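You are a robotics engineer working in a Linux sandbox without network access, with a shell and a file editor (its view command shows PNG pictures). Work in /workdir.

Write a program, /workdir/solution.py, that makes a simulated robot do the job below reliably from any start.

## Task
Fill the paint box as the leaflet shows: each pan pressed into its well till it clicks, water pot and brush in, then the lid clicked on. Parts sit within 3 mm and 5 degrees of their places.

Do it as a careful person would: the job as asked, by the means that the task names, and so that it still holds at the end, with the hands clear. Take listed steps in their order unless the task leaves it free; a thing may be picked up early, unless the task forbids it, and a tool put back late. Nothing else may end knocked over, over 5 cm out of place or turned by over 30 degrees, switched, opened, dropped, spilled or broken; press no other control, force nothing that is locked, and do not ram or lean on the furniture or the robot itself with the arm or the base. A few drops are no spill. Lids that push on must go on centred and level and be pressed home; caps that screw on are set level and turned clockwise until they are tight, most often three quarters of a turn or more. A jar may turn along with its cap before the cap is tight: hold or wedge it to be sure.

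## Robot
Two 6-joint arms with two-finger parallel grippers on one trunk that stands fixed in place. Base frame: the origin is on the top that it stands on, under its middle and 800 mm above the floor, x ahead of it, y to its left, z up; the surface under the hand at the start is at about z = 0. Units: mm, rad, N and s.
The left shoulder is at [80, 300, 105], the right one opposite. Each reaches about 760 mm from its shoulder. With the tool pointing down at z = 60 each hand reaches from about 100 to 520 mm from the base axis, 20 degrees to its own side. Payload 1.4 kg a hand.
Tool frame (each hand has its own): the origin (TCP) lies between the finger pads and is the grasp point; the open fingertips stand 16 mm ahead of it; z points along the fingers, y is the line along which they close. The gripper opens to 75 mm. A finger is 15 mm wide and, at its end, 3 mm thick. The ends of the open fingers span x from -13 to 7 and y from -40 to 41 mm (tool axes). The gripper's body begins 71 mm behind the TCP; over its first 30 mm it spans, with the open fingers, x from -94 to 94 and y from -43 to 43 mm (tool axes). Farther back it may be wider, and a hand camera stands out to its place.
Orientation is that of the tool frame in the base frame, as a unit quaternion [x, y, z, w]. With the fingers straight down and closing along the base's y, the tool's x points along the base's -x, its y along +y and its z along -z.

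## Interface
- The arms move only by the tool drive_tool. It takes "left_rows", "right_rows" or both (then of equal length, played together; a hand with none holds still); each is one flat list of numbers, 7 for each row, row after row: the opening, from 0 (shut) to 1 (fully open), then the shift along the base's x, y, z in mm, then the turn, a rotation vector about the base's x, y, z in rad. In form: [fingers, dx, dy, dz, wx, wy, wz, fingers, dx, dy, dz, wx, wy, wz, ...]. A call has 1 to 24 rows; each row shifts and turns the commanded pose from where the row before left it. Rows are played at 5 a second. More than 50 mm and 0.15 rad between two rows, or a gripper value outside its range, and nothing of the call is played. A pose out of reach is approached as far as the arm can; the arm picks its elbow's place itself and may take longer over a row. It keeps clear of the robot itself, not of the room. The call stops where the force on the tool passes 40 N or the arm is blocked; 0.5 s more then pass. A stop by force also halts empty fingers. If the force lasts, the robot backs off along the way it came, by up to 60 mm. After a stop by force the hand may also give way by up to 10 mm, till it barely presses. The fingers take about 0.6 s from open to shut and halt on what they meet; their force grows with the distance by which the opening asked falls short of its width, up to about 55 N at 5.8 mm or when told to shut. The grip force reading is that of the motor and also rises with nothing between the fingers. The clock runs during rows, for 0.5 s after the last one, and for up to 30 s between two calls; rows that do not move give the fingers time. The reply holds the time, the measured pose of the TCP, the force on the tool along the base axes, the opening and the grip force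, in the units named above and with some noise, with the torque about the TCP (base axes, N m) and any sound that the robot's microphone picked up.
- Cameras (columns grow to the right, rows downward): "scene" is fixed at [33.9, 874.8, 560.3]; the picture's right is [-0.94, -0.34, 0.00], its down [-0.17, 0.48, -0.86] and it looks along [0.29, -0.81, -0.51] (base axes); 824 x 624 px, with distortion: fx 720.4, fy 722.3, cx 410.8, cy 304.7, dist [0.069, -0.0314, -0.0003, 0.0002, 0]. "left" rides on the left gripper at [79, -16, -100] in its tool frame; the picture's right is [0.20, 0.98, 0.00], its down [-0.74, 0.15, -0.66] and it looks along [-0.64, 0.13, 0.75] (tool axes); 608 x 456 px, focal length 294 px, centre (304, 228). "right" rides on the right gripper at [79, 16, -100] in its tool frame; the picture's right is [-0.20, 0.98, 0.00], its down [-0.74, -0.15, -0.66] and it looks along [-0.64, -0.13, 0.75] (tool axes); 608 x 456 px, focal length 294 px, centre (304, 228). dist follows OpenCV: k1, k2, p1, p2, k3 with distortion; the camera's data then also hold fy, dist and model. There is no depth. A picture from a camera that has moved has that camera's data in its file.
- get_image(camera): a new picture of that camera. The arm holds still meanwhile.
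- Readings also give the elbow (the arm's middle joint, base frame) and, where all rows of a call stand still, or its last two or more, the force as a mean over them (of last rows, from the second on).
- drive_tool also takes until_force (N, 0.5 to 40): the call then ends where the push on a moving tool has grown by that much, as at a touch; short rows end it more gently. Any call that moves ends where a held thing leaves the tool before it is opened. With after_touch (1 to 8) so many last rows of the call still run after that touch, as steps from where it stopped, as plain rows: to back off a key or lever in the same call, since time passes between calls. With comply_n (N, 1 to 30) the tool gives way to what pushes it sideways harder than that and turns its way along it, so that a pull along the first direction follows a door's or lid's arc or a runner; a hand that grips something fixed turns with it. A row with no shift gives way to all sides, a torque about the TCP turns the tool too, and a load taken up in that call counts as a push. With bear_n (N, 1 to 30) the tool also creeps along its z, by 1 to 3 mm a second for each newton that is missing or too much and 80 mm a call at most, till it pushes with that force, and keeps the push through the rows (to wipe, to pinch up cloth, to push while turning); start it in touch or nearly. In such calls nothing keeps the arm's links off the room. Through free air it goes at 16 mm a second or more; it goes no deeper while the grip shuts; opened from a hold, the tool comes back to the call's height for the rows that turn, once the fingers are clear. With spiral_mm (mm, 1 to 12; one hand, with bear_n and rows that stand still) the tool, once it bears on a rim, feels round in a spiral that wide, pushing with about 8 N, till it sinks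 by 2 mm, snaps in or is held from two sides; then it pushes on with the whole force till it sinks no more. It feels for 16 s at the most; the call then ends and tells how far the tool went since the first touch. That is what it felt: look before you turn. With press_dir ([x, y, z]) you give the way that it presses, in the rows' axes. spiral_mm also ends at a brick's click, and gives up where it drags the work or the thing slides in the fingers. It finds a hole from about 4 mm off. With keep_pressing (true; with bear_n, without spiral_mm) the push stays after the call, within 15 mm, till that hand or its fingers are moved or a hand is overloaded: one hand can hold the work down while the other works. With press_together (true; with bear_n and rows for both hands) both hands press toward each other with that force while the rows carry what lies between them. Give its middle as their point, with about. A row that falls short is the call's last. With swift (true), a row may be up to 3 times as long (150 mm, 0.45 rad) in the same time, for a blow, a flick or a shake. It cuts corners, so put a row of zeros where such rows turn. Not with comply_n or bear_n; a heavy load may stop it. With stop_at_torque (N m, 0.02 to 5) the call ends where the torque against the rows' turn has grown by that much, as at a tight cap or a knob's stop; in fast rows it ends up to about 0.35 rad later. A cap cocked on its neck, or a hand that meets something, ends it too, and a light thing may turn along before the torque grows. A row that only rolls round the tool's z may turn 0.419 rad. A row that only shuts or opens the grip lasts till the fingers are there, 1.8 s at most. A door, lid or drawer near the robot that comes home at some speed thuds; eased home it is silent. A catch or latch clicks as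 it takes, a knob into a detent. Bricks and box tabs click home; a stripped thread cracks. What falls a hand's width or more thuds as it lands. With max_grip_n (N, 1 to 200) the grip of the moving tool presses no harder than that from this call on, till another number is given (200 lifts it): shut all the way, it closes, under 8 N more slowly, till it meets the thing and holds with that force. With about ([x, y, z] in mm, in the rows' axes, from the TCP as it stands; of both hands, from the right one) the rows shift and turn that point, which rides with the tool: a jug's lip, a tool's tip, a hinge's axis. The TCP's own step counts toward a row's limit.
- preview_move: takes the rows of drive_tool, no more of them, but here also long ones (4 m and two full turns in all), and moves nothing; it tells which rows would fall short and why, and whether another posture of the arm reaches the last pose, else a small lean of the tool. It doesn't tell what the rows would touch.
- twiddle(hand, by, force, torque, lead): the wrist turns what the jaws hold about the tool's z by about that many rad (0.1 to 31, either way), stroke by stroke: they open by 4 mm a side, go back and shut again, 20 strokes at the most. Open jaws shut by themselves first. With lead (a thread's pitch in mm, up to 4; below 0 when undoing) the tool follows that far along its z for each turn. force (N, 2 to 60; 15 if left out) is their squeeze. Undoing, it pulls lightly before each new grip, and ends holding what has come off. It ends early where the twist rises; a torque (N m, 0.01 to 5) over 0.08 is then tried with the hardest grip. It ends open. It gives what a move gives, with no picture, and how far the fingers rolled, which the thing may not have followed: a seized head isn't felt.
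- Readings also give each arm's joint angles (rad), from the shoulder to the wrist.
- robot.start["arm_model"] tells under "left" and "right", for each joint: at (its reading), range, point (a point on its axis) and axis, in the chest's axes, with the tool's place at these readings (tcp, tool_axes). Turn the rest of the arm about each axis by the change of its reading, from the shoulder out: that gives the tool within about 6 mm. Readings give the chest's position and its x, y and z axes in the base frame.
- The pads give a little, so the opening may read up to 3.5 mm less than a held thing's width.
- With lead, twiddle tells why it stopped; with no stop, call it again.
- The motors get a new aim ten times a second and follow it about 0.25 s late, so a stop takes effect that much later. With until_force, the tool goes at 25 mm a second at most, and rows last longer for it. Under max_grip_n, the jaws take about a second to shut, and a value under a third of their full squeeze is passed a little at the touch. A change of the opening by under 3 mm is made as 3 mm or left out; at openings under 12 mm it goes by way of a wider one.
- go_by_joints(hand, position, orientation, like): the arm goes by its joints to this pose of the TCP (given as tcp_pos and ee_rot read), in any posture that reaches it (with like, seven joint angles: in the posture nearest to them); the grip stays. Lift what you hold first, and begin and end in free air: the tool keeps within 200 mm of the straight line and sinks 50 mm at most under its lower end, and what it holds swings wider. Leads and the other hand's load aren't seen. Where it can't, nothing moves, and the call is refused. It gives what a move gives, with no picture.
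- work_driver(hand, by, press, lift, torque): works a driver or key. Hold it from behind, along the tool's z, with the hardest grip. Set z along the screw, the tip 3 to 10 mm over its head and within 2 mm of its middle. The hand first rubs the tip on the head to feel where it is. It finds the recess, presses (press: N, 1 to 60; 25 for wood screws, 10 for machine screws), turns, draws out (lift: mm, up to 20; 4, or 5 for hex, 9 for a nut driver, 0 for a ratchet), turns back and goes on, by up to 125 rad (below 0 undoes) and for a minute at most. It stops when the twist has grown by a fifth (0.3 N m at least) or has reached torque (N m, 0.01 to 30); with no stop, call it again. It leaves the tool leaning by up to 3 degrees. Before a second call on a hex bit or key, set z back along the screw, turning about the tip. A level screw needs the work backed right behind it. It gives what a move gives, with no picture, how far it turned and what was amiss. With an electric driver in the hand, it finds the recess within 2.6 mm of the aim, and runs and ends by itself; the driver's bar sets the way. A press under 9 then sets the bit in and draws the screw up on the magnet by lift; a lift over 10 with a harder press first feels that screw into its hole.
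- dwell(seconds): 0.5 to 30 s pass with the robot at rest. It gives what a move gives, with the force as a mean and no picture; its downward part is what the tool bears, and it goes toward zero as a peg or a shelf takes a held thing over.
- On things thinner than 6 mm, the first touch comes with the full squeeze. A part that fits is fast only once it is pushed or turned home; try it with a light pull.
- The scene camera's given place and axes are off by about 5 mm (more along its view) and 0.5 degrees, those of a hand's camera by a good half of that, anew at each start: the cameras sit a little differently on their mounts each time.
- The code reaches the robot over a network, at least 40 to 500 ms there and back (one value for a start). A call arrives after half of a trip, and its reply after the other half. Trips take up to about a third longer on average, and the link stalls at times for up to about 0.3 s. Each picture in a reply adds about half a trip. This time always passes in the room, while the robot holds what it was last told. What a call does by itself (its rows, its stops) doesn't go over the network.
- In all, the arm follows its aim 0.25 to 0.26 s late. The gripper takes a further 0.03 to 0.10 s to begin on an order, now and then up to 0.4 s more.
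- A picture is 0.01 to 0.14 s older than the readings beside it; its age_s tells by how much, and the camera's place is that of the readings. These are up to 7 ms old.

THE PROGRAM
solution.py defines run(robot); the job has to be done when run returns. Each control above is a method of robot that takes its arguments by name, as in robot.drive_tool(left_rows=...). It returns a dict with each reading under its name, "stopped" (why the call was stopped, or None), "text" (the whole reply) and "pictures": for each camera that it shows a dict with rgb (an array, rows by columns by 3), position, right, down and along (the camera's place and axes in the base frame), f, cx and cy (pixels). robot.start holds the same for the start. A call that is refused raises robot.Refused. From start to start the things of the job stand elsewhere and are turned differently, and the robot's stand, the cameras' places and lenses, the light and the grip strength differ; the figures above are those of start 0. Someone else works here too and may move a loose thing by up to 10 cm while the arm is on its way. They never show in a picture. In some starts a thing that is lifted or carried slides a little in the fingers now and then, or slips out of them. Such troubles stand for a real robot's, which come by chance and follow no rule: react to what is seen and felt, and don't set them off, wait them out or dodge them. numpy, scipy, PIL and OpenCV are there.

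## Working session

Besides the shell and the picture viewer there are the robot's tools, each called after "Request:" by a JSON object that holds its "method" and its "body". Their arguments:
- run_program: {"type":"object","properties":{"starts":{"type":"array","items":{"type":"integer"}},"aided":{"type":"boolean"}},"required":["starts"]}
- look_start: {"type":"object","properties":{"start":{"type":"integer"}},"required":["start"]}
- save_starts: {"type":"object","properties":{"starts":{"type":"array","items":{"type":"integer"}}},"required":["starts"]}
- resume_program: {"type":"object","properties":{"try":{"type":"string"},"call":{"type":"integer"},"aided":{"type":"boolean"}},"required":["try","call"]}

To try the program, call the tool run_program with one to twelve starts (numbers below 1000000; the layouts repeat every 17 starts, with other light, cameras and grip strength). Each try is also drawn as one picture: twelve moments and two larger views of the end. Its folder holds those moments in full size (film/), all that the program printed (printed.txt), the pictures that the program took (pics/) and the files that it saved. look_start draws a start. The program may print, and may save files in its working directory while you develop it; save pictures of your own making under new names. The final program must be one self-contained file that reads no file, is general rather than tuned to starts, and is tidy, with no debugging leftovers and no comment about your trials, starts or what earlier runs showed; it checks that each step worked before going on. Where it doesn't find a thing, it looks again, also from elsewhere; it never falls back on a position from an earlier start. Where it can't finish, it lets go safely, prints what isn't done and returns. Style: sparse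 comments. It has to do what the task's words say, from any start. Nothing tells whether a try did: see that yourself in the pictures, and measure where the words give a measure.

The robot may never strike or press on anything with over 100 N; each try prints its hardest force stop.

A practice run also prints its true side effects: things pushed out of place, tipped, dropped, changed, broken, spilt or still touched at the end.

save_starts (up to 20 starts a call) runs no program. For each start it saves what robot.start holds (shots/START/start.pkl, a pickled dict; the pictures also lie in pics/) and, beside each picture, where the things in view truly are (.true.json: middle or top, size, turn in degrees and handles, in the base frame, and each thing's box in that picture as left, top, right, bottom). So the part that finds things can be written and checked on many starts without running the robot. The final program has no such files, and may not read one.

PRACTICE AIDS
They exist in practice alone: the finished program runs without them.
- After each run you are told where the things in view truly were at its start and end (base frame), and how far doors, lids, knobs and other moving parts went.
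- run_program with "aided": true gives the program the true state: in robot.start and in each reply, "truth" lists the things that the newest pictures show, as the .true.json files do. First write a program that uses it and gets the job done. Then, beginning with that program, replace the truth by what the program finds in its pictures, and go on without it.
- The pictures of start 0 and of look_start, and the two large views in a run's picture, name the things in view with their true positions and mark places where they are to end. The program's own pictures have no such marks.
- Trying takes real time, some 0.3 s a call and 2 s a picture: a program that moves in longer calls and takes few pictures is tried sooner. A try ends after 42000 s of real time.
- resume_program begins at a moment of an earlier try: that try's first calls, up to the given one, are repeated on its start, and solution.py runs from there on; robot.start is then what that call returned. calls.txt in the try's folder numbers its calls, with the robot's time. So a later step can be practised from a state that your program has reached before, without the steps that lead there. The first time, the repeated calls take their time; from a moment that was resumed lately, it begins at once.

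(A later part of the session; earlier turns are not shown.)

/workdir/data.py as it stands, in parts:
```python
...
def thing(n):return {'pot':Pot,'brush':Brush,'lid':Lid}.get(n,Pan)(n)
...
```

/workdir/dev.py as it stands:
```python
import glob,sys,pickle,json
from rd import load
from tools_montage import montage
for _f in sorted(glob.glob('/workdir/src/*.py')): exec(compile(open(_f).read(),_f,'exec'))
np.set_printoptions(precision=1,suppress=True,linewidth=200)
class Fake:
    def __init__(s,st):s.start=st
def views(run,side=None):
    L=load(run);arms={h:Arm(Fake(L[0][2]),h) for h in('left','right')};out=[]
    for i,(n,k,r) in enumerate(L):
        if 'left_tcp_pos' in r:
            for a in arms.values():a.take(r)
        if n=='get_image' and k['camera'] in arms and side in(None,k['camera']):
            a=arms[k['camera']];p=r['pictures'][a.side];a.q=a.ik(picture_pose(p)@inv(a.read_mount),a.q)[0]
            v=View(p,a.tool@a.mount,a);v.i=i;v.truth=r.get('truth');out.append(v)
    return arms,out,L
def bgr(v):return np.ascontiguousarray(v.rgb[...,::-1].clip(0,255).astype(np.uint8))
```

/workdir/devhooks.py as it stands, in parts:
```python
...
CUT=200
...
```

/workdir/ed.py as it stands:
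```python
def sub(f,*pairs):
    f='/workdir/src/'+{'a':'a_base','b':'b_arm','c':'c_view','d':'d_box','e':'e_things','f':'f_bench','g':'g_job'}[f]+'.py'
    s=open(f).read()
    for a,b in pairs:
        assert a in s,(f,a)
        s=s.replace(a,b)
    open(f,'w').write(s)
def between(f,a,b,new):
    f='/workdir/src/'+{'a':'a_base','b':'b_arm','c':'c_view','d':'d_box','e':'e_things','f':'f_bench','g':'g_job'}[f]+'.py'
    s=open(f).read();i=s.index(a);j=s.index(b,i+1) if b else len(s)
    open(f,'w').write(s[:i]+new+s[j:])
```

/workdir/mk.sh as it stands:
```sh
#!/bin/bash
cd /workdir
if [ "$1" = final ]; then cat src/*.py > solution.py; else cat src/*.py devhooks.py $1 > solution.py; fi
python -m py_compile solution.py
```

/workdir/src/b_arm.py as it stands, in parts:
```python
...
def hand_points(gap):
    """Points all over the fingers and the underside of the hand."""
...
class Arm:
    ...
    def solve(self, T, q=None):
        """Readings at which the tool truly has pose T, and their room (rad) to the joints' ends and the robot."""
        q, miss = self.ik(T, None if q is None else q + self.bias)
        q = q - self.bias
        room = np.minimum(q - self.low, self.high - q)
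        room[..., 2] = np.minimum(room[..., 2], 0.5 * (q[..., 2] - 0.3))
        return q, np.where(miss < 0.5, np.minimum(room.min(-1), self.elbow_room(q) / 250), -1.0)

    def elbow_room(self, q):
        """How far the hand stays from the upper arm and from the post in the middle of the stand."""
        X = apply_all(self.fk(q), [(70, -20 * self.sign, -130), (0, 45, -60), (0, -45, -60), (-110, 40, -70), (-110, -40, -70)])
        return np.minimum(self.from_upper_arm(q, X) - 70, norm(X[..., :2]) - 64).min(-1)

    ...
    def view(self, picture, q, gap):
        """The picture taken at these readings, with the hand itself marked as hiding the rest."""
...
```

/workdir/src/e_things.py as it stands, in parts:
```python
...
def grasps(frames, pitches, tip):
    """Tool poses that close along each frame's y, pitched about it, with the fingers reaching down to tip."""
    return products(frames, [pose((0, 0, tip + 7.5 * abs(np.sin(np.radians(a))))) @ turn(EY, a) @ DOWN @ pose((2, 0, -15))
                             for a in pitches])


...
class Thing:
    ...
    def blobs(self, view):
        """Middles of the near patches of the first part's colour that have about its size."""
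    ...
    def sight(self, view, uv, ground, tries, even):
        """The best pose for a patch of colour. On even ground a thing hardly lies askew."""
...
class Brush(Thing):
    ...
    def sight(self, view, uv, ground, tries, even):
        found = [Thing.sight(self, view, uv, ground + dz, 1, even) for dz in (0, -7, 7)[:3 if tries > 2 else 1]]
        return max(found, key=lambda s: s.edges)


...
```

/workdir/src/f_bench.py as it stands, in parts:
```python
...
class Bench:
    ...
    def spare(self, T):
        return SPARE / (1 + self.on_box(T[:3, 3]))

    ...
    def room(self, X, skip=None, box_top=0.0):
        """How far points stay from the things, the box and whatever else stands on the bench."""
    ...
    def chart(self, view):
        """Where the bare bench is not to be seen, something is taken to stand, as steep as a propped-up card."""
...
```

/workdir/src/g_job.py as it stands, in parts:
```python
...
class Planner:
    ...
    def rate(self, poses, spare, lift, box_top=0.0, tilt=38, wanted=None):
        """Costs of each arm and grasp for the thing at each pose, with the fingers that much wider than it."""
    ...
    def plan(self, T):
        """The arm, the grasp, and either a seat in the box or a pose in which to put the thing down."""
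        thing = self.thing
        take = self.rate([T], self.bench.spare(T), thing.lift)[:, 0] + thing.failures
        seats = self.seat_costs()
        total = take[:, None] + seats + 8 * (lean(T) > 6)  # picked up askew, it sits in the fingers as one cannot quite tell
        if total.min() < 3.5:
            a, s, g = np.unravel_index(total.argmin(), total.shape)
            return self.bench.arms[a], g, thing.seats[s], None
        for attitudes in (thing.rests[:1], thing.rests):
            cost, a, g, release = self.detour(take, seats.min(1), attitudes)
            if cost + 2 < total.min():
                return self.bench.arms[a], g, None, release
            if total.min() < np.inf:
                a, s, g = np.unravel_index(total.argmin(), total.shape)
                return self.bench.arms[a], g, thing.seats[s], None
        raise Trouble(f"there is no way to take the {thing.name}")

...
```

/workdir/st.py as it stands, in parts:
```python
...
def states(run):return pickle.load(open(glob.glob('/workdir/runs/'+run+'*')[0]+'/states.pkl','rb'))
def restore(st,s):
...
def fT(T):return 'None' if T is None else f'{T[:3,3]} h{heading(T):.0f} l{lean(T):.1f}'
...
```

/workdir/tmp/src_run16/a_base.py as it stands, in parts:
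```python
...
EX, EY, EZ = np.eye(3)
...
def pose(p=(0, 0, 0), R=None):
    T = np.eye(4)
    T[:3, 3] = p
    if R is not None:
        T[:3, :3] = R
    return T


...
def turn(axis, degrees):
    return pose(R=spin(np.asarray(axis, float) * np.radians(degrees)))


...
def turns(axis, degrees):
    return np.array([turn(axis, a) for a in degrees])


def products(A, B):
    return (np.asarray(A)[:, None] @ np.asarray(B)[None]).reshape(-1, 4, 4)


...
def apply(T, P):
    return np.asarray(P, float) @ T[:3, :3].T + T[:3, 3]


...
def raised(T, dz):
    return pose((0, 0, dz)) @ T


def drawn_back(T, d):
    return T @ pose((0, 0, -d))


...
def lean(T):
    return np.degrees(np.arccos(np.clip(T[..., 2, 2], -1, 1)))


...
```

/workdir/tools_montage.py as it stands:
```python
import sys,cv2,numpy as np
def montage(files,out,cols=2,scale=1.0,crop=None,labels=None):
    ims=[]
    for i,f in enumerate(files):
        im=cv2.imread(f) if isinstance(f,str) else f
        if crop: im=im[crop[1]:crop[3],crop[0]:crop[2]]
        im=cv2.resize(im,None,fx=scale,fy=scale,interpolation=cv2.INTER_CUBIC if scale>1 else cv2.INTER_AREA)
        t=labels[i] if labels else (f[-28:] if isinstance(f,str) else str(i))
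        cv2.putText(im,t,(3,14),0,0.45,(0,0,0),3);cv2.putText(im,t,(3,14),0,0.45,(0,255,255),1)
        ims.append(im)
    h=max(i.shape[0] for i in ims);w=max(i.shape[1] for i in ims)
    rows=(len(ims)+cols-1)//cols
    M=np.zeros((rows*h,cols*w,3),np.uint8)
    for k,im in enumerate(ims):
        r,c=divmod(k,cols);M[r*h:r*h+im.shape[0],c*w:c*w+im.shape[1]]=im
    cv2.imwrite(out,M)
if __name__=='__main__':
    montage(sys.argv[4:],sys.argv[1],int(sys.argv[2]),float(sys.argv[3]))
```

View /workdir/tmp/a.png

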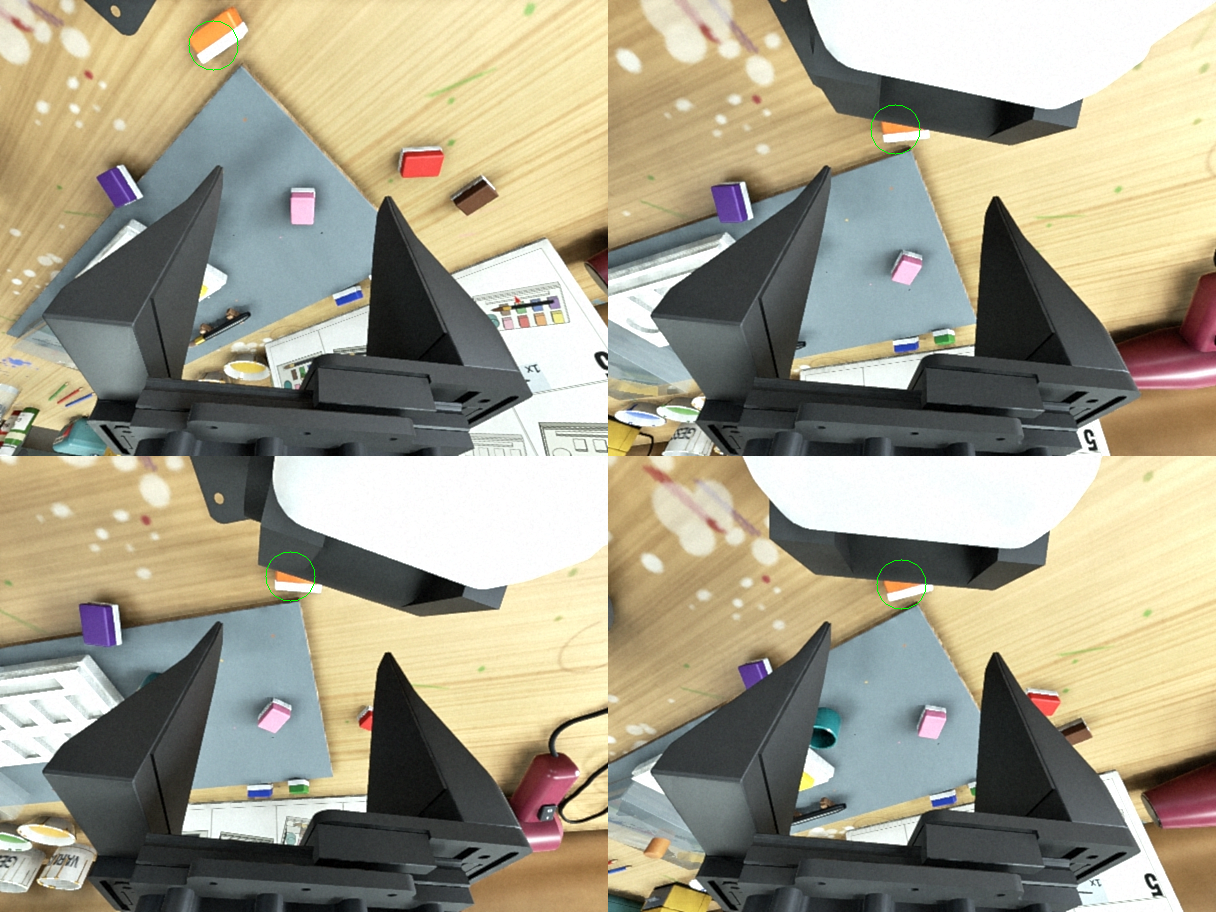

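```bash
cd /workdir; cat > t39.py <<'EOF'
from st import *
st,S=states('014_start9')
j,b,a,v=restore(st,S[99]);
for n in (93,95,97,99,101,103):
    s=S[n];b.chart(a.view(s['picture'],s['q'],s['gap']))
th=b.named['orange pan'];s=th.sight(v,th.blobs(v)[0],9,8,True);th.leads=[s];T=s.T;print(T)
for T in (s.T,pose((134,253,11),s.T[:3,:3])):
  for name,G in (('own',th.grasps),('z',grasps(products([turn(EY,90),turn(EY,-90)],turns(EZ,(90,-90))),range(-36,37,12),3))):
    tools=T@G;ok=180-lean(tools)<50
    for t in tools[ok]:
        q,r=a.solve(t)
        if r>-.1:print(name,fT(t),'z',t[:3,2],'room',round(float(r),3),round(float(a.solve(raised(t,30))[1]),3),round(float(a.solve(drawn_back(t,24))[1]),3),'elbow',round(float(a.elbow_room(q))),'q',q*57.3,'clear',round(b.room(apply(t,hand_points(47)),th).min(),1))
EOF
python t39.py; cat t23.py | head -40
```

```text
[[  0.1  -0.2  -1.  132.8]
 [ -0.   -1.    0.2 262.4]
 [ -1.    0.   -0.1  18.1]
 [  0.    0.    0.    1. ]]
own [124.6 264.5  32.7] h-10 l170.4 z [ 0.2 -0.1 -1. ] room -0.028 -0.08 -0.09 elbow -7 q [104.5 -70.7 158.6  88.6  98.7 -86.7] clear 99.0
own [116.2 265.8  29.1] h171 l146.6 z [ 0.5 -0.1 -0.8] room -0.085 -0.145 -0.195 elbow -21 q [ 81.2 -76.4 158.3  81.  119.2  66.5] clear 99.0
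own [120.7 265.1  32.1] h170 l170.4 z [ 0.2 -0.1 -1. ] room -0.09 -0.092 -0.108 elbow -23 q [ 24.3 -50.2 153.8  65.1  89.   13.3] clear 99.0
own [123.8 264.6  32.7] h170 l176.6 z [-0.1 -0.  -1. ] room -0.09 -0.044 -0.057 elbow -22 q [ 20.8 -33.  149.7  63.9  86.7   9.5] clear 89.2
own [127.2 264.   32.6] h169 l165.2 z [-0.3  0.  -1. ] room -0.06 -0.019 -0.021 elbow -15 q [ 19.1 -16.8 144.9  64.7  85.5   7.2] clear 65.7
own [130.9 263.3  32. ] h169 l153.3 z [-0.4  0.  -0.9] room -0.014 0.012 0.025 elbow -4 q [ 18.3  -1.8 139.5  67.   84.8   5.6] clear 40.7
own [134.6 262.6  30.7] h168 l141.3 z [-0.6  0.1 -0.8] room 0.033 0.043 0.07 elbow 8 q [ 17.8  12.3 133.9  70.6  84.4   4.2] clear 17.9
z [130.5 256.3  39. ] h82 l146.0 z [ 0.1  0.5 -0.8] room -0.092 -0.072 -0.053 elbow -23 q [ 78.8  -2.7 143.4  68.2 104.9 -17. ] clear 38.7
own [125.8 255.1  25.7] h-10 l170.4 z [ 0.2 -0.1 -1. ] room -0.027 -0.078 -0.055 elbow -7 q [ 97.6 -68.5 160.3  83.6  98.4 -93.6] clear 99.0
own [123.1 255.5  25.2] h-10 l158.5 z [ 0.4 -0.1 -0.9] room -0.041 -0.112 -0.103 elbow -10 q [152.  -53.3 163.7  83.2 104.6 -36.7] clear 99.0
own [117.5 256.4  22. ] h171 l146.6 z [ 0.5 -0.1 -0.8] room -0.071 -0.142 -0.145 elbow -18 q [ 82.5 -73.6 160.2  77.  119.6  68. ] clear 99.0
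own [119.4 256.2  23.8] h170 l158.5 z [ 0.4 -0.1 -0.9] room -0.097 -0.141 -0.156 elbow -24 q [ 41.8 -65.8 158.4  66.   97.6  29.6] clear 99.0
own [121.9 255.7  25. ] h170 l170.4 z [ 0.2 -0.1 -1. ] room -0.075 -0.1 -0.114 elbow -19 q [ 29.6 -48.4 155.1  62.2  89.9  18.6] clear 99.0
own [125.  255.2  25.6] h170 l176.6 z [-0.1 -0.  -1. ] room -0.062 -0.046 -0.042 elbow -16 q [ 24.7 -31.2 150.6  61.1  86.6  13.4] clear 84.0
own [128.4 254.6  25.6] h169 l165.2 z [-0.3  0.  -1. ] room -0.036 0.0 -0.002 elbow -9 q [ 22.2 -15.  145.3  62.1  84.8  10.2] clear 59.9
own [132.1 253.9  24.9] h169 l153.3 z [-0.4  0.  -0.9] room 0.008 0.03 0.043 elbow 2 q [ 20.8   0.1 139.6  64.9  83.7   7.9] clear 34.0
own [135.8 253.2  23.6] h168 l141.3 z [-0.6  0.1 -0.8] room 0.054 0.06 0.089 elbow 14 q [ 20.1  14.2 133.6  68.9  83.    6. ] clear 11.3
z [132.2 249.8  31.7] h81 l157.9 z [ 0.1  0.4 -0.9] room -0.087 -0.083 -0.056 elbow -22 q [ 75.3 -14.1 146.6  64.1 101.9 -23.1] clear 49.2
z [131.7 246.9  31.9] h82 l146.0 z [ 0.1  0.5 -0.8] room -0.075 -0.048 -0.037 elbow -19 q [ 79.1   0.6 142.2  66.2 104.7 -16.7] clear 27.3
z [132.1 248.9  30. ] h-100 l169.6 z [ 0.1  0.2 -1. ] room -0.071 -0.085 -0.078 elbow -18 q [ 30.4 -49.7 154.   73.9  99.6 109.7] clear 72.3
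z [132.7 251.9  29. ] h-100 l176.0 z [ 0.1 -0.  -1. ] room -0.093 -0.109 -0.117 elbow -23 q [ -0.1 -51.3 156.1  70.7  86.4  78.9] clear 97.7
from dev import *
import time
NAMES={'water pot':'little','brush':'short','lid':'paint box lid'}
for k in map(int,sys.argv[1:]):
    st=pickle.load(open(f'shots/{k}/start.pkl','rb'));tr={}
    for f in glob.glob(f'shots/{k}/**/*.true.json',recursive=True):
        j=json.load(open(f));j=j['things'] if isinstance(j,dict) else j
        for t in j:tr[t['name']]=t
    b=Bench(Fake(st));get=lambda th:[t for n,t in tr.items() if n.startswith(NAMES.get(th.name,th.name.split()[0]))][0]
    c=get(b.things[9])['centre'];b.calibration=Calibration(b.arms,flat((c[0]-125,c[1],28),0));b.board=flat((c[0]-75,c[1],0),0)
    for th in b.things:
        t=get(th);T=flat(t['centre'],t['yaw']+(90 if th.name=='lid' else 0))
        if th.name=='lid':T=raised(T,-10)
        if th.name=='brush':T=flat(t['centre'],0)
        if t['tilt']>80:T=T@turn(EY,90)
        th.leads=[Sighting(T,1,1,T[:3,3])]
    out=[];t0=time.time()
    for th in b.things:
        o=th.name[:3]
        for _ in range(4):
            T=b.where(th)
            try:arm,g,seat,rel=Planner(b,th).plan(T)
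            except Trouble as e:o+=' FAIL';break
            o+=f' {arm.side[0]}{th.width(g):.0f}/{180-lean(th.grasps[g]):.0f}'
            if seat is not None:break
            o+=f'>({rel[0,3]:.0f},{rel[1,3]:.0f},l{lean(rel):.0f})'
            R=flat(rel[:3,3],heading(rel)) if lean(rel)<40 else rel
            th.leads=[Sighting(raised(R,9-th.bottom(R)),1,1,R[:3,3])]
        th.seated=True;out.append(o)
    print(k,c[:2],' | '.join(out),f'{time.time()-t0:.0f}s',flush=True)
```

```bash
cd /workdir; python - <<'EOF'
from ed import *
sub('g',('take = self.rate([T], self.bench.spare(T), thing.lift)[:, 0]','take = self.rate([T], self.bench.spare(T), thing.lift, tilt=50)[:, 0]'))
EOF
./mk.sh; python t38.py | tail -2; cat dev.py | head -5; python t23.py 0 1 2 3 5 6 8 9 12 13 14 15 16
```

```text
[132.8 262.4  18.1] h-43 l93.3
left 86 None [182.2 182.9  21. ] h-135 l106.0 [134.6 262.6  30.7] h168 l141.3 5.971118927001953
import glob,sys,pickle,json
from rd import load
from tools_montage import montage
for _f in sorted(glob.glob('/workdir/src/*.py')): exec(compile(open(_f).read(),_f,'exec'))
np.set_printoptions(precision=1,suppress=True,linewidth=200)
0 [410.0, 50.0] yel l32/0 | ora l32/12 | red l32/0 | pin l32/0 | pur l32/0 | blu l32/0 | gre l32/0 | bro l32/0 | wat l36/0 | bru FAIL | lid r24/0 1s
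1 [410.0, -50.0] yel l32/0 | ora l32/0 | red l32/0 | pin l32/0>(229,104,l0) r32/0 | pur l32/0 | blu l32/0 | gre l32/0 | bro l32/0 | wat l36/0>(233,118,l0) r36/0 | bru FAIL | lid r24/0 10s
2 [360.0, 0.0] yel l32/0 | ora l22/0 | red l32/0 | pin l32/0 | pur l32/0 | blu l32/0 | gre l32/0 | bro l32/0 | wat l36/0 | bru FAIL | lid r24/0 1s
3 [410.0, 100.0] yel l32/0 | ora l32/0 | red l32/0 | pin l32/0 | pur l32/0 | blu l32/0 | gre l32/0 | bro l32/0 | wat l36/0 | bru FAIL | lid r24/8 1s
5 [410.0, -150.0] yel l32/0>(229,34,l0) r32/0 | ora r32/0 | red l32/0>(229,14,l0) r32/0 | pin r32/0 | pur l32/0 | blu l32/0>(229,14,l0) r32/0 | gre l32/0>(229,14,l0) r32/0 | bro l32/0>(229,4,l0) r32/0 | wat r36/0 | bru FAIL | lid r24/0 9s
6 [410.0, 50.0] yel l32/0 | ora l32/0 | red l32/0 | pin l32/0 | pur l32/0 | blu l32/0 | gre l32/0 | bro l32/0 | wat l36/0 | bru FAIL | lid r24/0 1s
8 [410.0, -150.0] yel l32/12>(289,14,l0) r32/0 | ora r22/0 | red l32/0>(279,4,l0) r32/0 | pin l32/0>(299,14,l0) r32/0 | pur l32/0 | blu l32/0>(299,14,l0) r32/0 | gre l32/0>(299,14,l0) r32/0 | bro l32/0>(299,14,l0) r32/0 | wat r36/0 | bru FAIL | lid r24/0 10s
9 [360.0, -50.0] yel l32/0 | ora l32/60>(349,84,l30) l32/0 | red l32/0 | pin l32/0 | pur r32/0 | blu l32/0 | gre l32/0 | bro l32/0 | wat r36/0 | bru FAIL | lid r24/0 2s
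12 [410.0, -50.0] yel l32/0 | ora l32/0 | red l32/60>(289,114,l30) l32/0 | pin l32/12 | pur l32/0 | blu l32/0 | gre l32/0 | bro l32/0 | wat r36/0 | bru FAIL | lid r24/0 3s
13 [360.0, 0.0] yel l32/0 | ora l22/12 | red l32/0 | pin l32/0 | pur l22/0 | blu l22/0 | gre l32/60>(179,184,l30) l32/0 | bro l32/0 | wat l36/0 | bru FAIL | lid r24/0 2s
14 [410.0, -50.0] yel l32/0 | ora l32/0 | red l32/0 | pin l32/12 | pur l32/0 | blu l32/0 | gre l32/0 | bro l32/0 | wat l36/0>(233,118,l0) r36/0 | bru FAIL | lid r24/0 14s
15 [410.0, -50.0] yel l32/0 | ora l32/0 | red l32/0 | pin l32/12 | pur l32/0 | blu l32/0 | gre l32/96>(229,114,l90) l32/48>(229,134,l16) l32/0 | bro l32/0 | wat l36/0>(233,118,l0) r36/0 | bru FAIL | lid r24/0 14s
16 [410.0, -50.0] yel l32/0 | ora l32/0 | red l32/0 | pin l32/12 | pur l32/0 | blu l32/0 | gre l32/0 | bro l32/0 | wat r36/0 | bru FAIL | lid r24/0 3s
```

View /workdir/tmp/a.png

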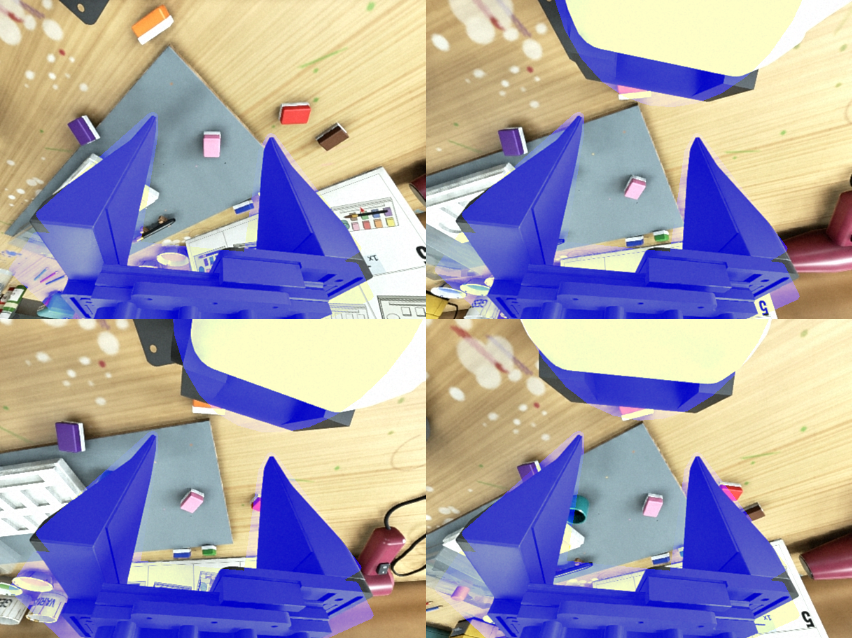

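```bash
cd /workdir; sed -i "s/        if t\['tilt'\]>80:T=T@turn(EY,90)/        elif t['tilt']>80:T=T@turn(EY,90)/" t23.py; python t23.py 0 1 2 3 5 9 13 | sed 's/.*bru/bru/'; ./mk.sh
```

```text
bru l12/16 | lid r24/0 1s
bru r12/12 | lid r24/0 9s
bru r12/12 | lid r24/0 1s
bru l12/12 | lid r24/8 1s
bru r12/12 | lid r24/0 8s
bru r12/12 | lid r24/0 1s
bru r12/12 | lid r24/0 1s
```

Request:
{"method": "run_program", "body": {"starts": [9,5,1,6], "aided": true}}

```text
start 9: the program ran to its end; ended at 1122 s after 522 calls; force stops 0; side effects: none; picture: runs/017_start9/film.png
truly, at the start (base frame, mm): little water pot middle [220.0, 103.0, 23.0], turned -90.0 degrees; short mop brush middle [360.0, -50.0, 23.0], turned 56.0 degrees; yellow paint pan middle [310.0, 149.0, 17.0], turned -103.0 degrees; orange paint pan middle [134.0, 253.0, 11.0], turned -14.0 degrees; red paint pan middle [309.0, 307.0, 8.0], turned 142.0 degrees; pink paint pan middle [273.0, 202.0, 17.0], turned 47.0 degrees; purple paint pan middle [146.0, 88.0, 14.0], turned 76.0 degrees; blue paint pan middle [426.0, 145.0, 12.0], turned -6.0 degrees; green paint pan middle [424.0, 201.0, 14.0], turned 94.0 degrees; brown paint pan middle [376.0, 329.0, 8.0], turned 9.0 degrees; paint box lid middle [281.0, -242.0, 37.0], turned 174.0 degrees; paint dish middle [500.0, -250.0, 11.0], turned 90.0 degrees; paint dish middle [510.0, -345.0, 11.0], turned 90.0 degrees; paint dish middle [500.0, -440.0, 11.0], turned 90.0 degrees; paint box leaflet middle [569.0, 150.0, 133.0], turned -94.0 degrees; dish of linseed oil middle [490.0, -130.0, 11.0], turned 90.0 degrees
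truly, at the end (base frame, mm): little water pot middle [248.0, -125.0, 36.0], turned 31.0 degrees; short mop brush middle [187.0, -52.0, 29.0], turned -90.0 degrees; yellow paint pan middle [267.0, 31.0, 30.0], turned -90.0 degrees; orange paint pan middle [267.0, -7.0, 30.0], turned 90.0 degrees; red paint pan middle [268.0, -45.0, 30.0], turned 91.0 degrees; pink paint pan middle [268.0, -83.0, 30.0], turned -90.0 degrees; purple paint pan middle [218.0, 30.0, 30.0], turned -90.0 degrees; blue paint pan middle [218.0, -8.0, 30.0], turned -90.0 degrees; green paint pan middle [219.0, -46.0, 30.0], turned -90.0 degrees; brown paint pan middle [219.0, -84.0, 30.0], turned -89.0 degrees; paint box lid middle [235.0, -49.0, 50.0], turned -90.0 degrees; blunt pencil middle [314.0, -590.0, 3.0], turned 95.0 degrees; hair dryer switch middle [468.0, 512.0, 51.0], turned to -12.0 degrees (shut -12.0, open 12.0); blunt pencil middle [342.0, -600.0, 3.0], turned 91.0 degrees; blunt pencil middle [370.0, -610.0, 3.0], turned 87.0 degrees; rinsing jar middle [220.0, -670.0, 50.0], turned 90.0 degrees
truly, parts that move: hair dryer switch turns from -12 (shut) to 12 (open) degrees: -12 at the start, -12 to -12 on the way, -12 at the end; sharpener button slides from 0 (shut) to 4 (open) mm: -0 at the start, -0 to -0 on the way, -0 at the end; shavings tray slides from 0 (shut) to 55 (open) mm: 0 at the start, 0 to 0 on the way, 0 at the end; staple gun lever turns from 0 (shut) to 22 (open) degrees: -0 at the start, -0 to -0 on the way, -0 at the end
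orange pan: the left hand was stopped: out of reach
purple pan: it does not lie as it seemed to
The paint box is filled and shut.

start 5: the program ran to its end; ended at 1211 s after 560 calls; force stops 0; side effects: none; picture: runs/017_start5/film.png
truly, at the start (base frame, mm): little water pot middle [290.0, 53.0, 23.0], turned -115.0 degrees; short mop brush middle [410.0, -150.0, 23.0], turned 58.0 degrees; yellow paint pan middle [468.0, 235.0, 8.0], turned -176.0 degrees; orange paint pan middle [262.0, -12.0, 17.0], turned 61.0 degrees; red paint pan middle [395.0, 129.0, 17.0], turned 55.0 degrees; pink paint pan middle [345.0, 3.0, 17.0], turned -90.0 degrees; purple paint pan middle [223.0, 96.0, 17.0], turned 6.0 degrees; blue paint pan middle [402.0, 214.0, 8.0], turned -173.0 degrees; green paint pan middle [353.0, 237.0, 8.0], turned -105.0 degrees; brown paint pan middle [473.0, 131.0, 14.0], turned 91.0 degrees; paint box lid middle [363.0, -349.0, 37.0], turned -170.0 degrees; hair dryer switch middle [518.0, 412.0, 51.0], turned to -12.0 degrees (shut -12.0, open 12.0); dish of linseed oil middle [540.0, -230.0, 11.0], turned 90.0 degrees; paint box board middle [335.0, -150.0, 11.0], turned -90.0 degrees; paint dish middle [550.0, -350.0, 11.0], turned 90.0 degrees; hair dryer middle [533.0, 368.0, 36.0], turned -90.0 degrees
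truly, at the end (base frame, mm): little water pot middle [300.0, -224.0, 36.0], turned 89.0 degrees; short mop brush middle [240.0, -148.0, 28.0], turned -4.0 degrees; yellow paint pan middle [320.0, -69.0, 30.0], turned -90.0 degrees; orange paint pan middle [319.0, -107.0, 30.0], turned 90.0 degrees; red paint pan middle [319.0, -145.0, 30.0], turned 90.0 degrees; purple paint pan middle [271.0, -69.0, 30.0], turned 89.0 degrees; blue paint pan middle [270.0, -107.0, 30.0], turned 90.0 degrees; green paint pan middle [270.0, -145.0, 30.0], turned -90.0 degrees; brown paint pan middle [270.0, -183.0, 30.0], turned 91.0 degrees; paint box lid middle [286.0, -149.0, 50.0], turned 90.0 degrees; hair dryer switch middle [518.0, 412.0, 51.0], turned to -12.0 degrees (shut -12.0, open 12.0); staple gun lever middle [275.0, 677.0, 137.0], turned to -0.0 degrees (shut 0.0, open 22.0); staple gun middle [290.0, 680.0, 53.0], turned -170.0 degrees; paint dish middle [550.0, -350.0, 11.0], turned 90.0 degrees; porcelain paint box middle [286.0, -149.0, 19.0], turned -90.0 degrees; paint dish middle [560.0, -445.0, 11.0], turned 90.0 degrees
truly, parts that move: hair dryer switch turns from -12 (shut) to 12 (open) degrees: -12 at the start, -12 to -12 on the way, -12 at the end; staple gun lever turns from 0 (shut) to 22 (open) degrees: -0 at the start, -0 to -0 on the way, -0 at the end
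yellow pan: it is not where it was
The paint box is filled and shut.

start 1: the program ran to its end; ended at 1026 s after 482 calls; force stops 0; side effects: none; picture: runs/017_start1/film.png
truly, at the start (base frame, mm): little water pot middle [240.0, 220.0, 23.0], turned 118.0 degrees; short mop brush middle [410.0, -50.0, 23.0], turned 55.0 degrees; yellow paint pan middle [380.0, 155.0, 17.0], turned 16.0 degrees; orange paint pan middle [207.0, 162.0, 17.0], turned -57.0 degrees; red paint pan middle [378.0, 289.0, 8.0], turned 39.0 degrees; pink paint pan middle [336.0, 154.0, 17.0], turned -7.0 degrees; purple paint pan middle [270.0, 159.0, 17.0], turned -90.0 degrees; blue paint pan middle [437.0, 255.0, 16.0], turned -157.0 degrees; green paint pan middle [423.0, 349.0, 8.0], turned -144.0 degrees; brown paint pan middle [469.0, 156.0, 16.0], turned 45.0 degrees; paint box lid middle [324.0, -327.0, 37.0], turned -166.0 degrees; paint dish middle [550.0, -250.0, 11.0], turned 90.0 degrees; paint dish middle [560.0, -345.0, 11.0], turned 90.0 degrees; paint dish middle [550.0, -440.0, 11.0], turned 90.0 degrees; dish of linseed oil middle [540.0, -130.0, 11.0], turned 90.0 degrees; paint box leaflet middle [620.0, 155.0, 133.0], turned -92.0 degrees
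truly, at the end (base frame, mm): little water pot middle [298.0, -124.0, 36.0], turned -169.0 degrees; short mop brush middle [238.0, -49.0, 28.0], turned -4.0 degrees; yellow paint pan middle [319.0, 31.0, 30.0], turned -90.0 degrees; orange paint pan middle [318.0, -7.0, 30.0], turned -90.0 degrees; red paint pan middle [318.0, -45.0, 30.0], turned -90.0 degrees; pink paint pan middle [318.0, -83.0, 30.0], turned -90.0 degrees; purple paint pan middle [270.0, 31.0, 30.0], turned -90.0 degrees; blue paint pan middle [269.0, -7.0, 30.0], turned 90.0 degrees; green paint pan middle [269.0, -45.0, 30.0], turned 90.0 degrees; brown paint pan middle [269.0, -83.0, 30.0], turned 90.0 degrees; paint box lid middle [285.0, -49.0, 50.0], turned -90.0 degrees; blunt pencil middle [364.0, -590.0, 3.0], turned 95.0 degrees; blunt pencil middle [392.0, -600.0, 3.0], turned 91.0 degrees; rinsing jar middle [270.0, -670.0, 50.0], turned 90.0 degrees; blunt pencil middle [420.0, -610.0, 3.0], turned 87.0 degrees; hair dryer switch middle [518.0, 512.0, 51.0], turned to -12.0 degrees (shut -12.0, open 12.0)
truly, parts that move: hair dryer switch turns from -12 (shut) to 12 (open) degrees: -12 at the start, -12 to -12 on the way, -12 at the end; sharpener button slides from 0 (shut) to 4 (open) mm: -0 at the start, -0 to -0 on the way, -0 at the end; staple gun lever turns from 0 (shut) to 22 (open) degrees: -0 at the start, -0 to -0 on the way, -0 at the end; shavings tray slides from 0 (shut) to 55 (open) mm: 0 at the start, 0 to 0 on the way, 0 at the end
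The paint box is filled and shut.

start 6: the program ran to its end; ended at 1217 s after 544 calls; force stops 0; side effects: none; picture: runs/017_start6/film.png
truly, at the start (base frame, mm): little water pot middle [296.0, 206.0, 23.0], turned 177.0 degrees; short mop brush middle [410.0, 50.0, 23.0], turned 55.0 degrees; yellow paint pan middle [456.0, 447.0, 8.0], turned -172.0 degrees; orange paint pan middle [284.0, 357.0, 15.0], turned -34.0 degrees; red paint pan middle [475.0, 262.0, 14.0], turned 29.0 degrees; pink paint pan middle [333.0, 454.0, 8.0], turned -75.0 degrees; purple paint pan middle [231.0, 235.0, 17.0], turned -88.0 degrees; blue paint pan middle [361.0, 365.0, 12.0], turned 180.0 degrees; green paint pan middle [345.0, 259.0, 17.0], turned -90.0 degrees; brown paint pan middle [417.0, 374.0, 8.0], turned -84.0 degrees; paint box lid middle [301.0, -229.0, 36.0], turned -158.0 degrees; paint dish middle [550.0, -340.0, 11.0], turned 90.0 degrees; paint dish middle [560.0, -245.0, 11.0], turned 90.0 degrees; paint box leaflet middle [610.0, 249.0, 133.0], turned -88.0 degrees; blunt pencil middle [364.0, -490.0, 3.0], turned 95.0 degrees; paint dish middle [550.0, -150.0, 11.0], turned 90.0 degrees
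truly, at the end (base frame, mm): little water pot middle [297.0, -25.0, 36.0], turned 33.0 degrees; short mop brush middle [237.0, 50.0, 28.0], turned -3.0 degrees; yellow paint pan middle [316.0, 130.0, 30.0], turned 91.0 degrees; orange paint pan middle [316.0, 92.0, 30.0], turned 90.0 degrees; red paint pan middle [317.0, 54.0, 30.0], turned 89.0 degrees; pink paint pan middle [317.0, 16.0, 30.0], turned 90.0 degrees; purple paint pan middle [267.0, 130.0, 30.0], turned 90.0 degrees; blue paint pan middle [267.0, 92.0, 30.0], turned -89.0 degrees; green paint pan middle [268.0, 54.0, 30.0], turned 89.0 degrees; brown paint pan middle [268.0, 16.0, 30.0], turned 89.0 degrees; paint box lid middle [284.0, 50.0, 50.0], turned -90.0 degrees; rinsing jar middle [270.0, -570.0, 50.0], turned 90.0 degrees; blunt pencil middle [364.0, -490.0, 3.0], turned 95.0 degrees; blunt pencil middle [392.0, -500.0, 3.0], turned 91.0 degrees; blunt pencil middle [420.0, -510.0, 3.0], turned 87.0 degrees; sharpener button middle [548.0, -490.0, 119.0], slid to -0.0 (shut 0.0, open 4.0)
truly, parts that move: hair dryer switch turns from -12 (shut) to 12 (open) degrees: -12 at the start, -12 to -12 on the way, -12 at the end; sharpener button slides from 0 (shut) to 4 (open) mm: -0 at the start, -0 to -0 on the way, -0 at the end
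The paint box is filled and shut.
```

```bash
cd /workdir; ls runs/017_start9; cat > tr2.sh <<'EOF'
#!/bin/bash
# tr2.sh RUN_START : only the unusual
for r in "$@"; do echo "== $r"; grep -e "!!" -e "entered False" -e "> push_home" -e "> recover" -e "> set_aside" -e "pop" -e "FINISH.* False" -e "refound" -e "put " -e "survey" -e "misfit None" -e "end cpu" -e CUT -e Error -e "press False" -e "] \*" /workdir/runs/$r/trace.txt | tail -n +3 | cut -c1-150; done
EOF
chmod +x tr2.sh; ./tr2.sh 017_start9 017_start5 017_start1 017_start6
```

```text
calls.txt
film
film.png
log.pkl
pics
printed.txt
solution.py
trace.txt
== 017_start9
[68 160s]   press False 4 true [268.0, 30.0, 31.0] h-90.0 l6
[75 171s]  > push_home
[112 257s] survey left
[126 293s] survey right
[129 305s] plan left g 86 w 32 pitch 132 picklean 42 put [191.3 185.4  21. ] h-135 l106 5.7s
[134 321s]   !! pick the left hand was stopped: out of reach
[134 321s]  > recover
[138 327s] plan left g 86 w 32 pitch 132 picklean 43 put [182.  165.1  21. ] h-135 l106 5.9s
[155 365s] plan left g 80 w 32 pitch 60 picklean 31 put [181.3 185.1  21.2] h45 l30 0.3s
[251 558s] plan right g 106 w 22 pitch 12 picklean 12 put [ 402.5 -142.4   16.8] h-135 l0 1.4s
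[254 570s] plan left g 106 w 22 pitch 12 picklean 18 put [343.8 105.7  16.8] h0 l0 1.1s
[257 582s] plan right g 110 w 22 pitch 60 picklean 35 put [ 402.5 -142.4   23.9] h-135 l30 0.3s
[260 593s]  > recover
[265 606s] plan right g 105 w 22 pitch 0 picklean 22 put [ 402.5 -142.4   16.8] h180 l0 1.6s
[270 624s] plan left g 107 w 22 pitch 24 picklean 8 put [320.9 124.3  16.8] h0 l0 1.5s
[307 702s]   press False 1 true [218.0, 30.0, 31.0] h-90.0 l1
[314 713s]  > push_home
[326 740s] plan left g 12 w 32 pitch 36 picklean 1 put [310.5 134.1  16.8] h0 l0 0.4s
[371 822s] plan left g 103 w 22 pitch 24 picklean 5 put [313.4 124.6  16.8] h0 l0 0.6s
[470 1017s] FINISH water pot True clicked False cpu 126
[496 1067s] FINISH brush True clicked False cpu 132
[522 1122s] end cpu 135 pics 120
== 017_start5
[48 128s]  > recover
[64 162s] survey left
[79 204s] survey right
[105 271s]   press False 5 true [318.0, -70.0, 31.0] h-90.0 l2
[112 285s]  > push_home
[142 347s]   entered False [1] [ 2.2  0.7  3.3  0.3 -0.6  0.1] true [319.0, -108.0, 31.0] h90.0 l2
[165 392s] plan left g 15 w 32 pitch 0 picklean 0 put [226.2  10.4  16.8] h0 l0 1.5s
[201 470s]   press False 3 true [319.0, -146.0, 31.0] h91.0 l1
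[208 484s]  > push_home
[273 608s]   press False 7 true [271.0, -69.0, 32.0] h90.0 l0
[280 620s]  > push_home
[295 650s] plan left g 15 w 32 pitch 0 picklean 0 put [226.6  15.6  16.8] h0 l0 1.5s
[343 751s] plan left g 15 w 32 pitch 0 picklean 0 put [226.6   5.7  16.8] h0 l0 1.7s
[379 828s]   press False 4 true [270.0, -146.0, 31.0] h-89.0 l1
[387 845s]  > push_home
[401 873s] plan left g 102 w 22 pitch 36 picklean 8 put [225.1  14.7  16.8] h0 l0 0.4s
[439 952s]   press False 3 true [270.0, -184.0, 31.0] h91.0 l1
[449 972s] FINISH brown pan False clicked False cpu 94
[457 988s]  > push_home
[497 1077s] FINISH water pot True clicked False cpu 100
[529 1146s] FINISH brush True clicked False cpu 109
[560 1211s] end cpu 112 pics 123
== 017_start1
[126 263s] plan left g 75 w 32 pitch 0 picklean 0 put [248.4  91.8  16.8] h45 l0 1.7s
[195 402s] plan left g 14 w 32 pitch 12 picklean 25 put [268.2 110.8  16.8] h0 l0 1.1s
[269 541s] plan left g 102 w 22 pitch 36 picklean 27 put [238.5 111.8  16.8] h90 l0 0.4s
[314 626s] plan left g 105 w 36 pitch 0 picklean 0 put [243.  116.1  22.3] h135 l0 5.2s
[334 686s] plan left g 285 w 36 pitch 0 picklean 0 put [253.  115.8  22.3] h135 l0 5.0s
[381 804s] FINISH water pot True clicked False cpu 89
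[406 869s] survey left
[422 908s] survey right
[450 965s] FINISH brush True clicked False cpu 108
[482 1026s] end cpu 111 pics 108
== 017_start6
[71 173s] plan left g 14 w 32 pitch 12 picklean 19 put [398.5 189.   16.8] h0 l0 1.6s
[108 254s]   press False 1 true [317.0, 92.0, 30.0] h90.0 l1
[115 268s] plan left g 11 w 32 pitch 48 picklean 19 put [222.5 187.8  19.5] h-90 l16 0.3s
[212 481s] plan left g 15 w 32 pitch 0 picklean 16 put [226.4 197.   16.8] h0 l0 1.4s
[249 555s]   press False 5 true [268.0, 92.0, 31.0] h-89.0 l1
[258 573s]  > push_home
[320 706s]    * ['heard: pop'] None [[0.0, -0.9, -0.6], [0.6, 0.2, 0.4]]
[320 706s]   press False 1 true [267.0, 15.0, 32.0] h89.0 l2
[329 722s]  > push_home
[371 812s] FINISH water pot False clicked False cpu 68
[379 829s] FINISH water pot False clicked False cpu 70
[405 881s] FINISH water pot False clicked False cpu 74
[413 898s] FINISH water pot False clicked False cpu 76
[439 956s] FINISH water pot True clicked False cpu 79
[463 1020s] survey left
[479 1061s] survey right
[515 1149s] FINISH brush True clicked False cpu 103
[544 1217s] end cpu 106 pics 131
```

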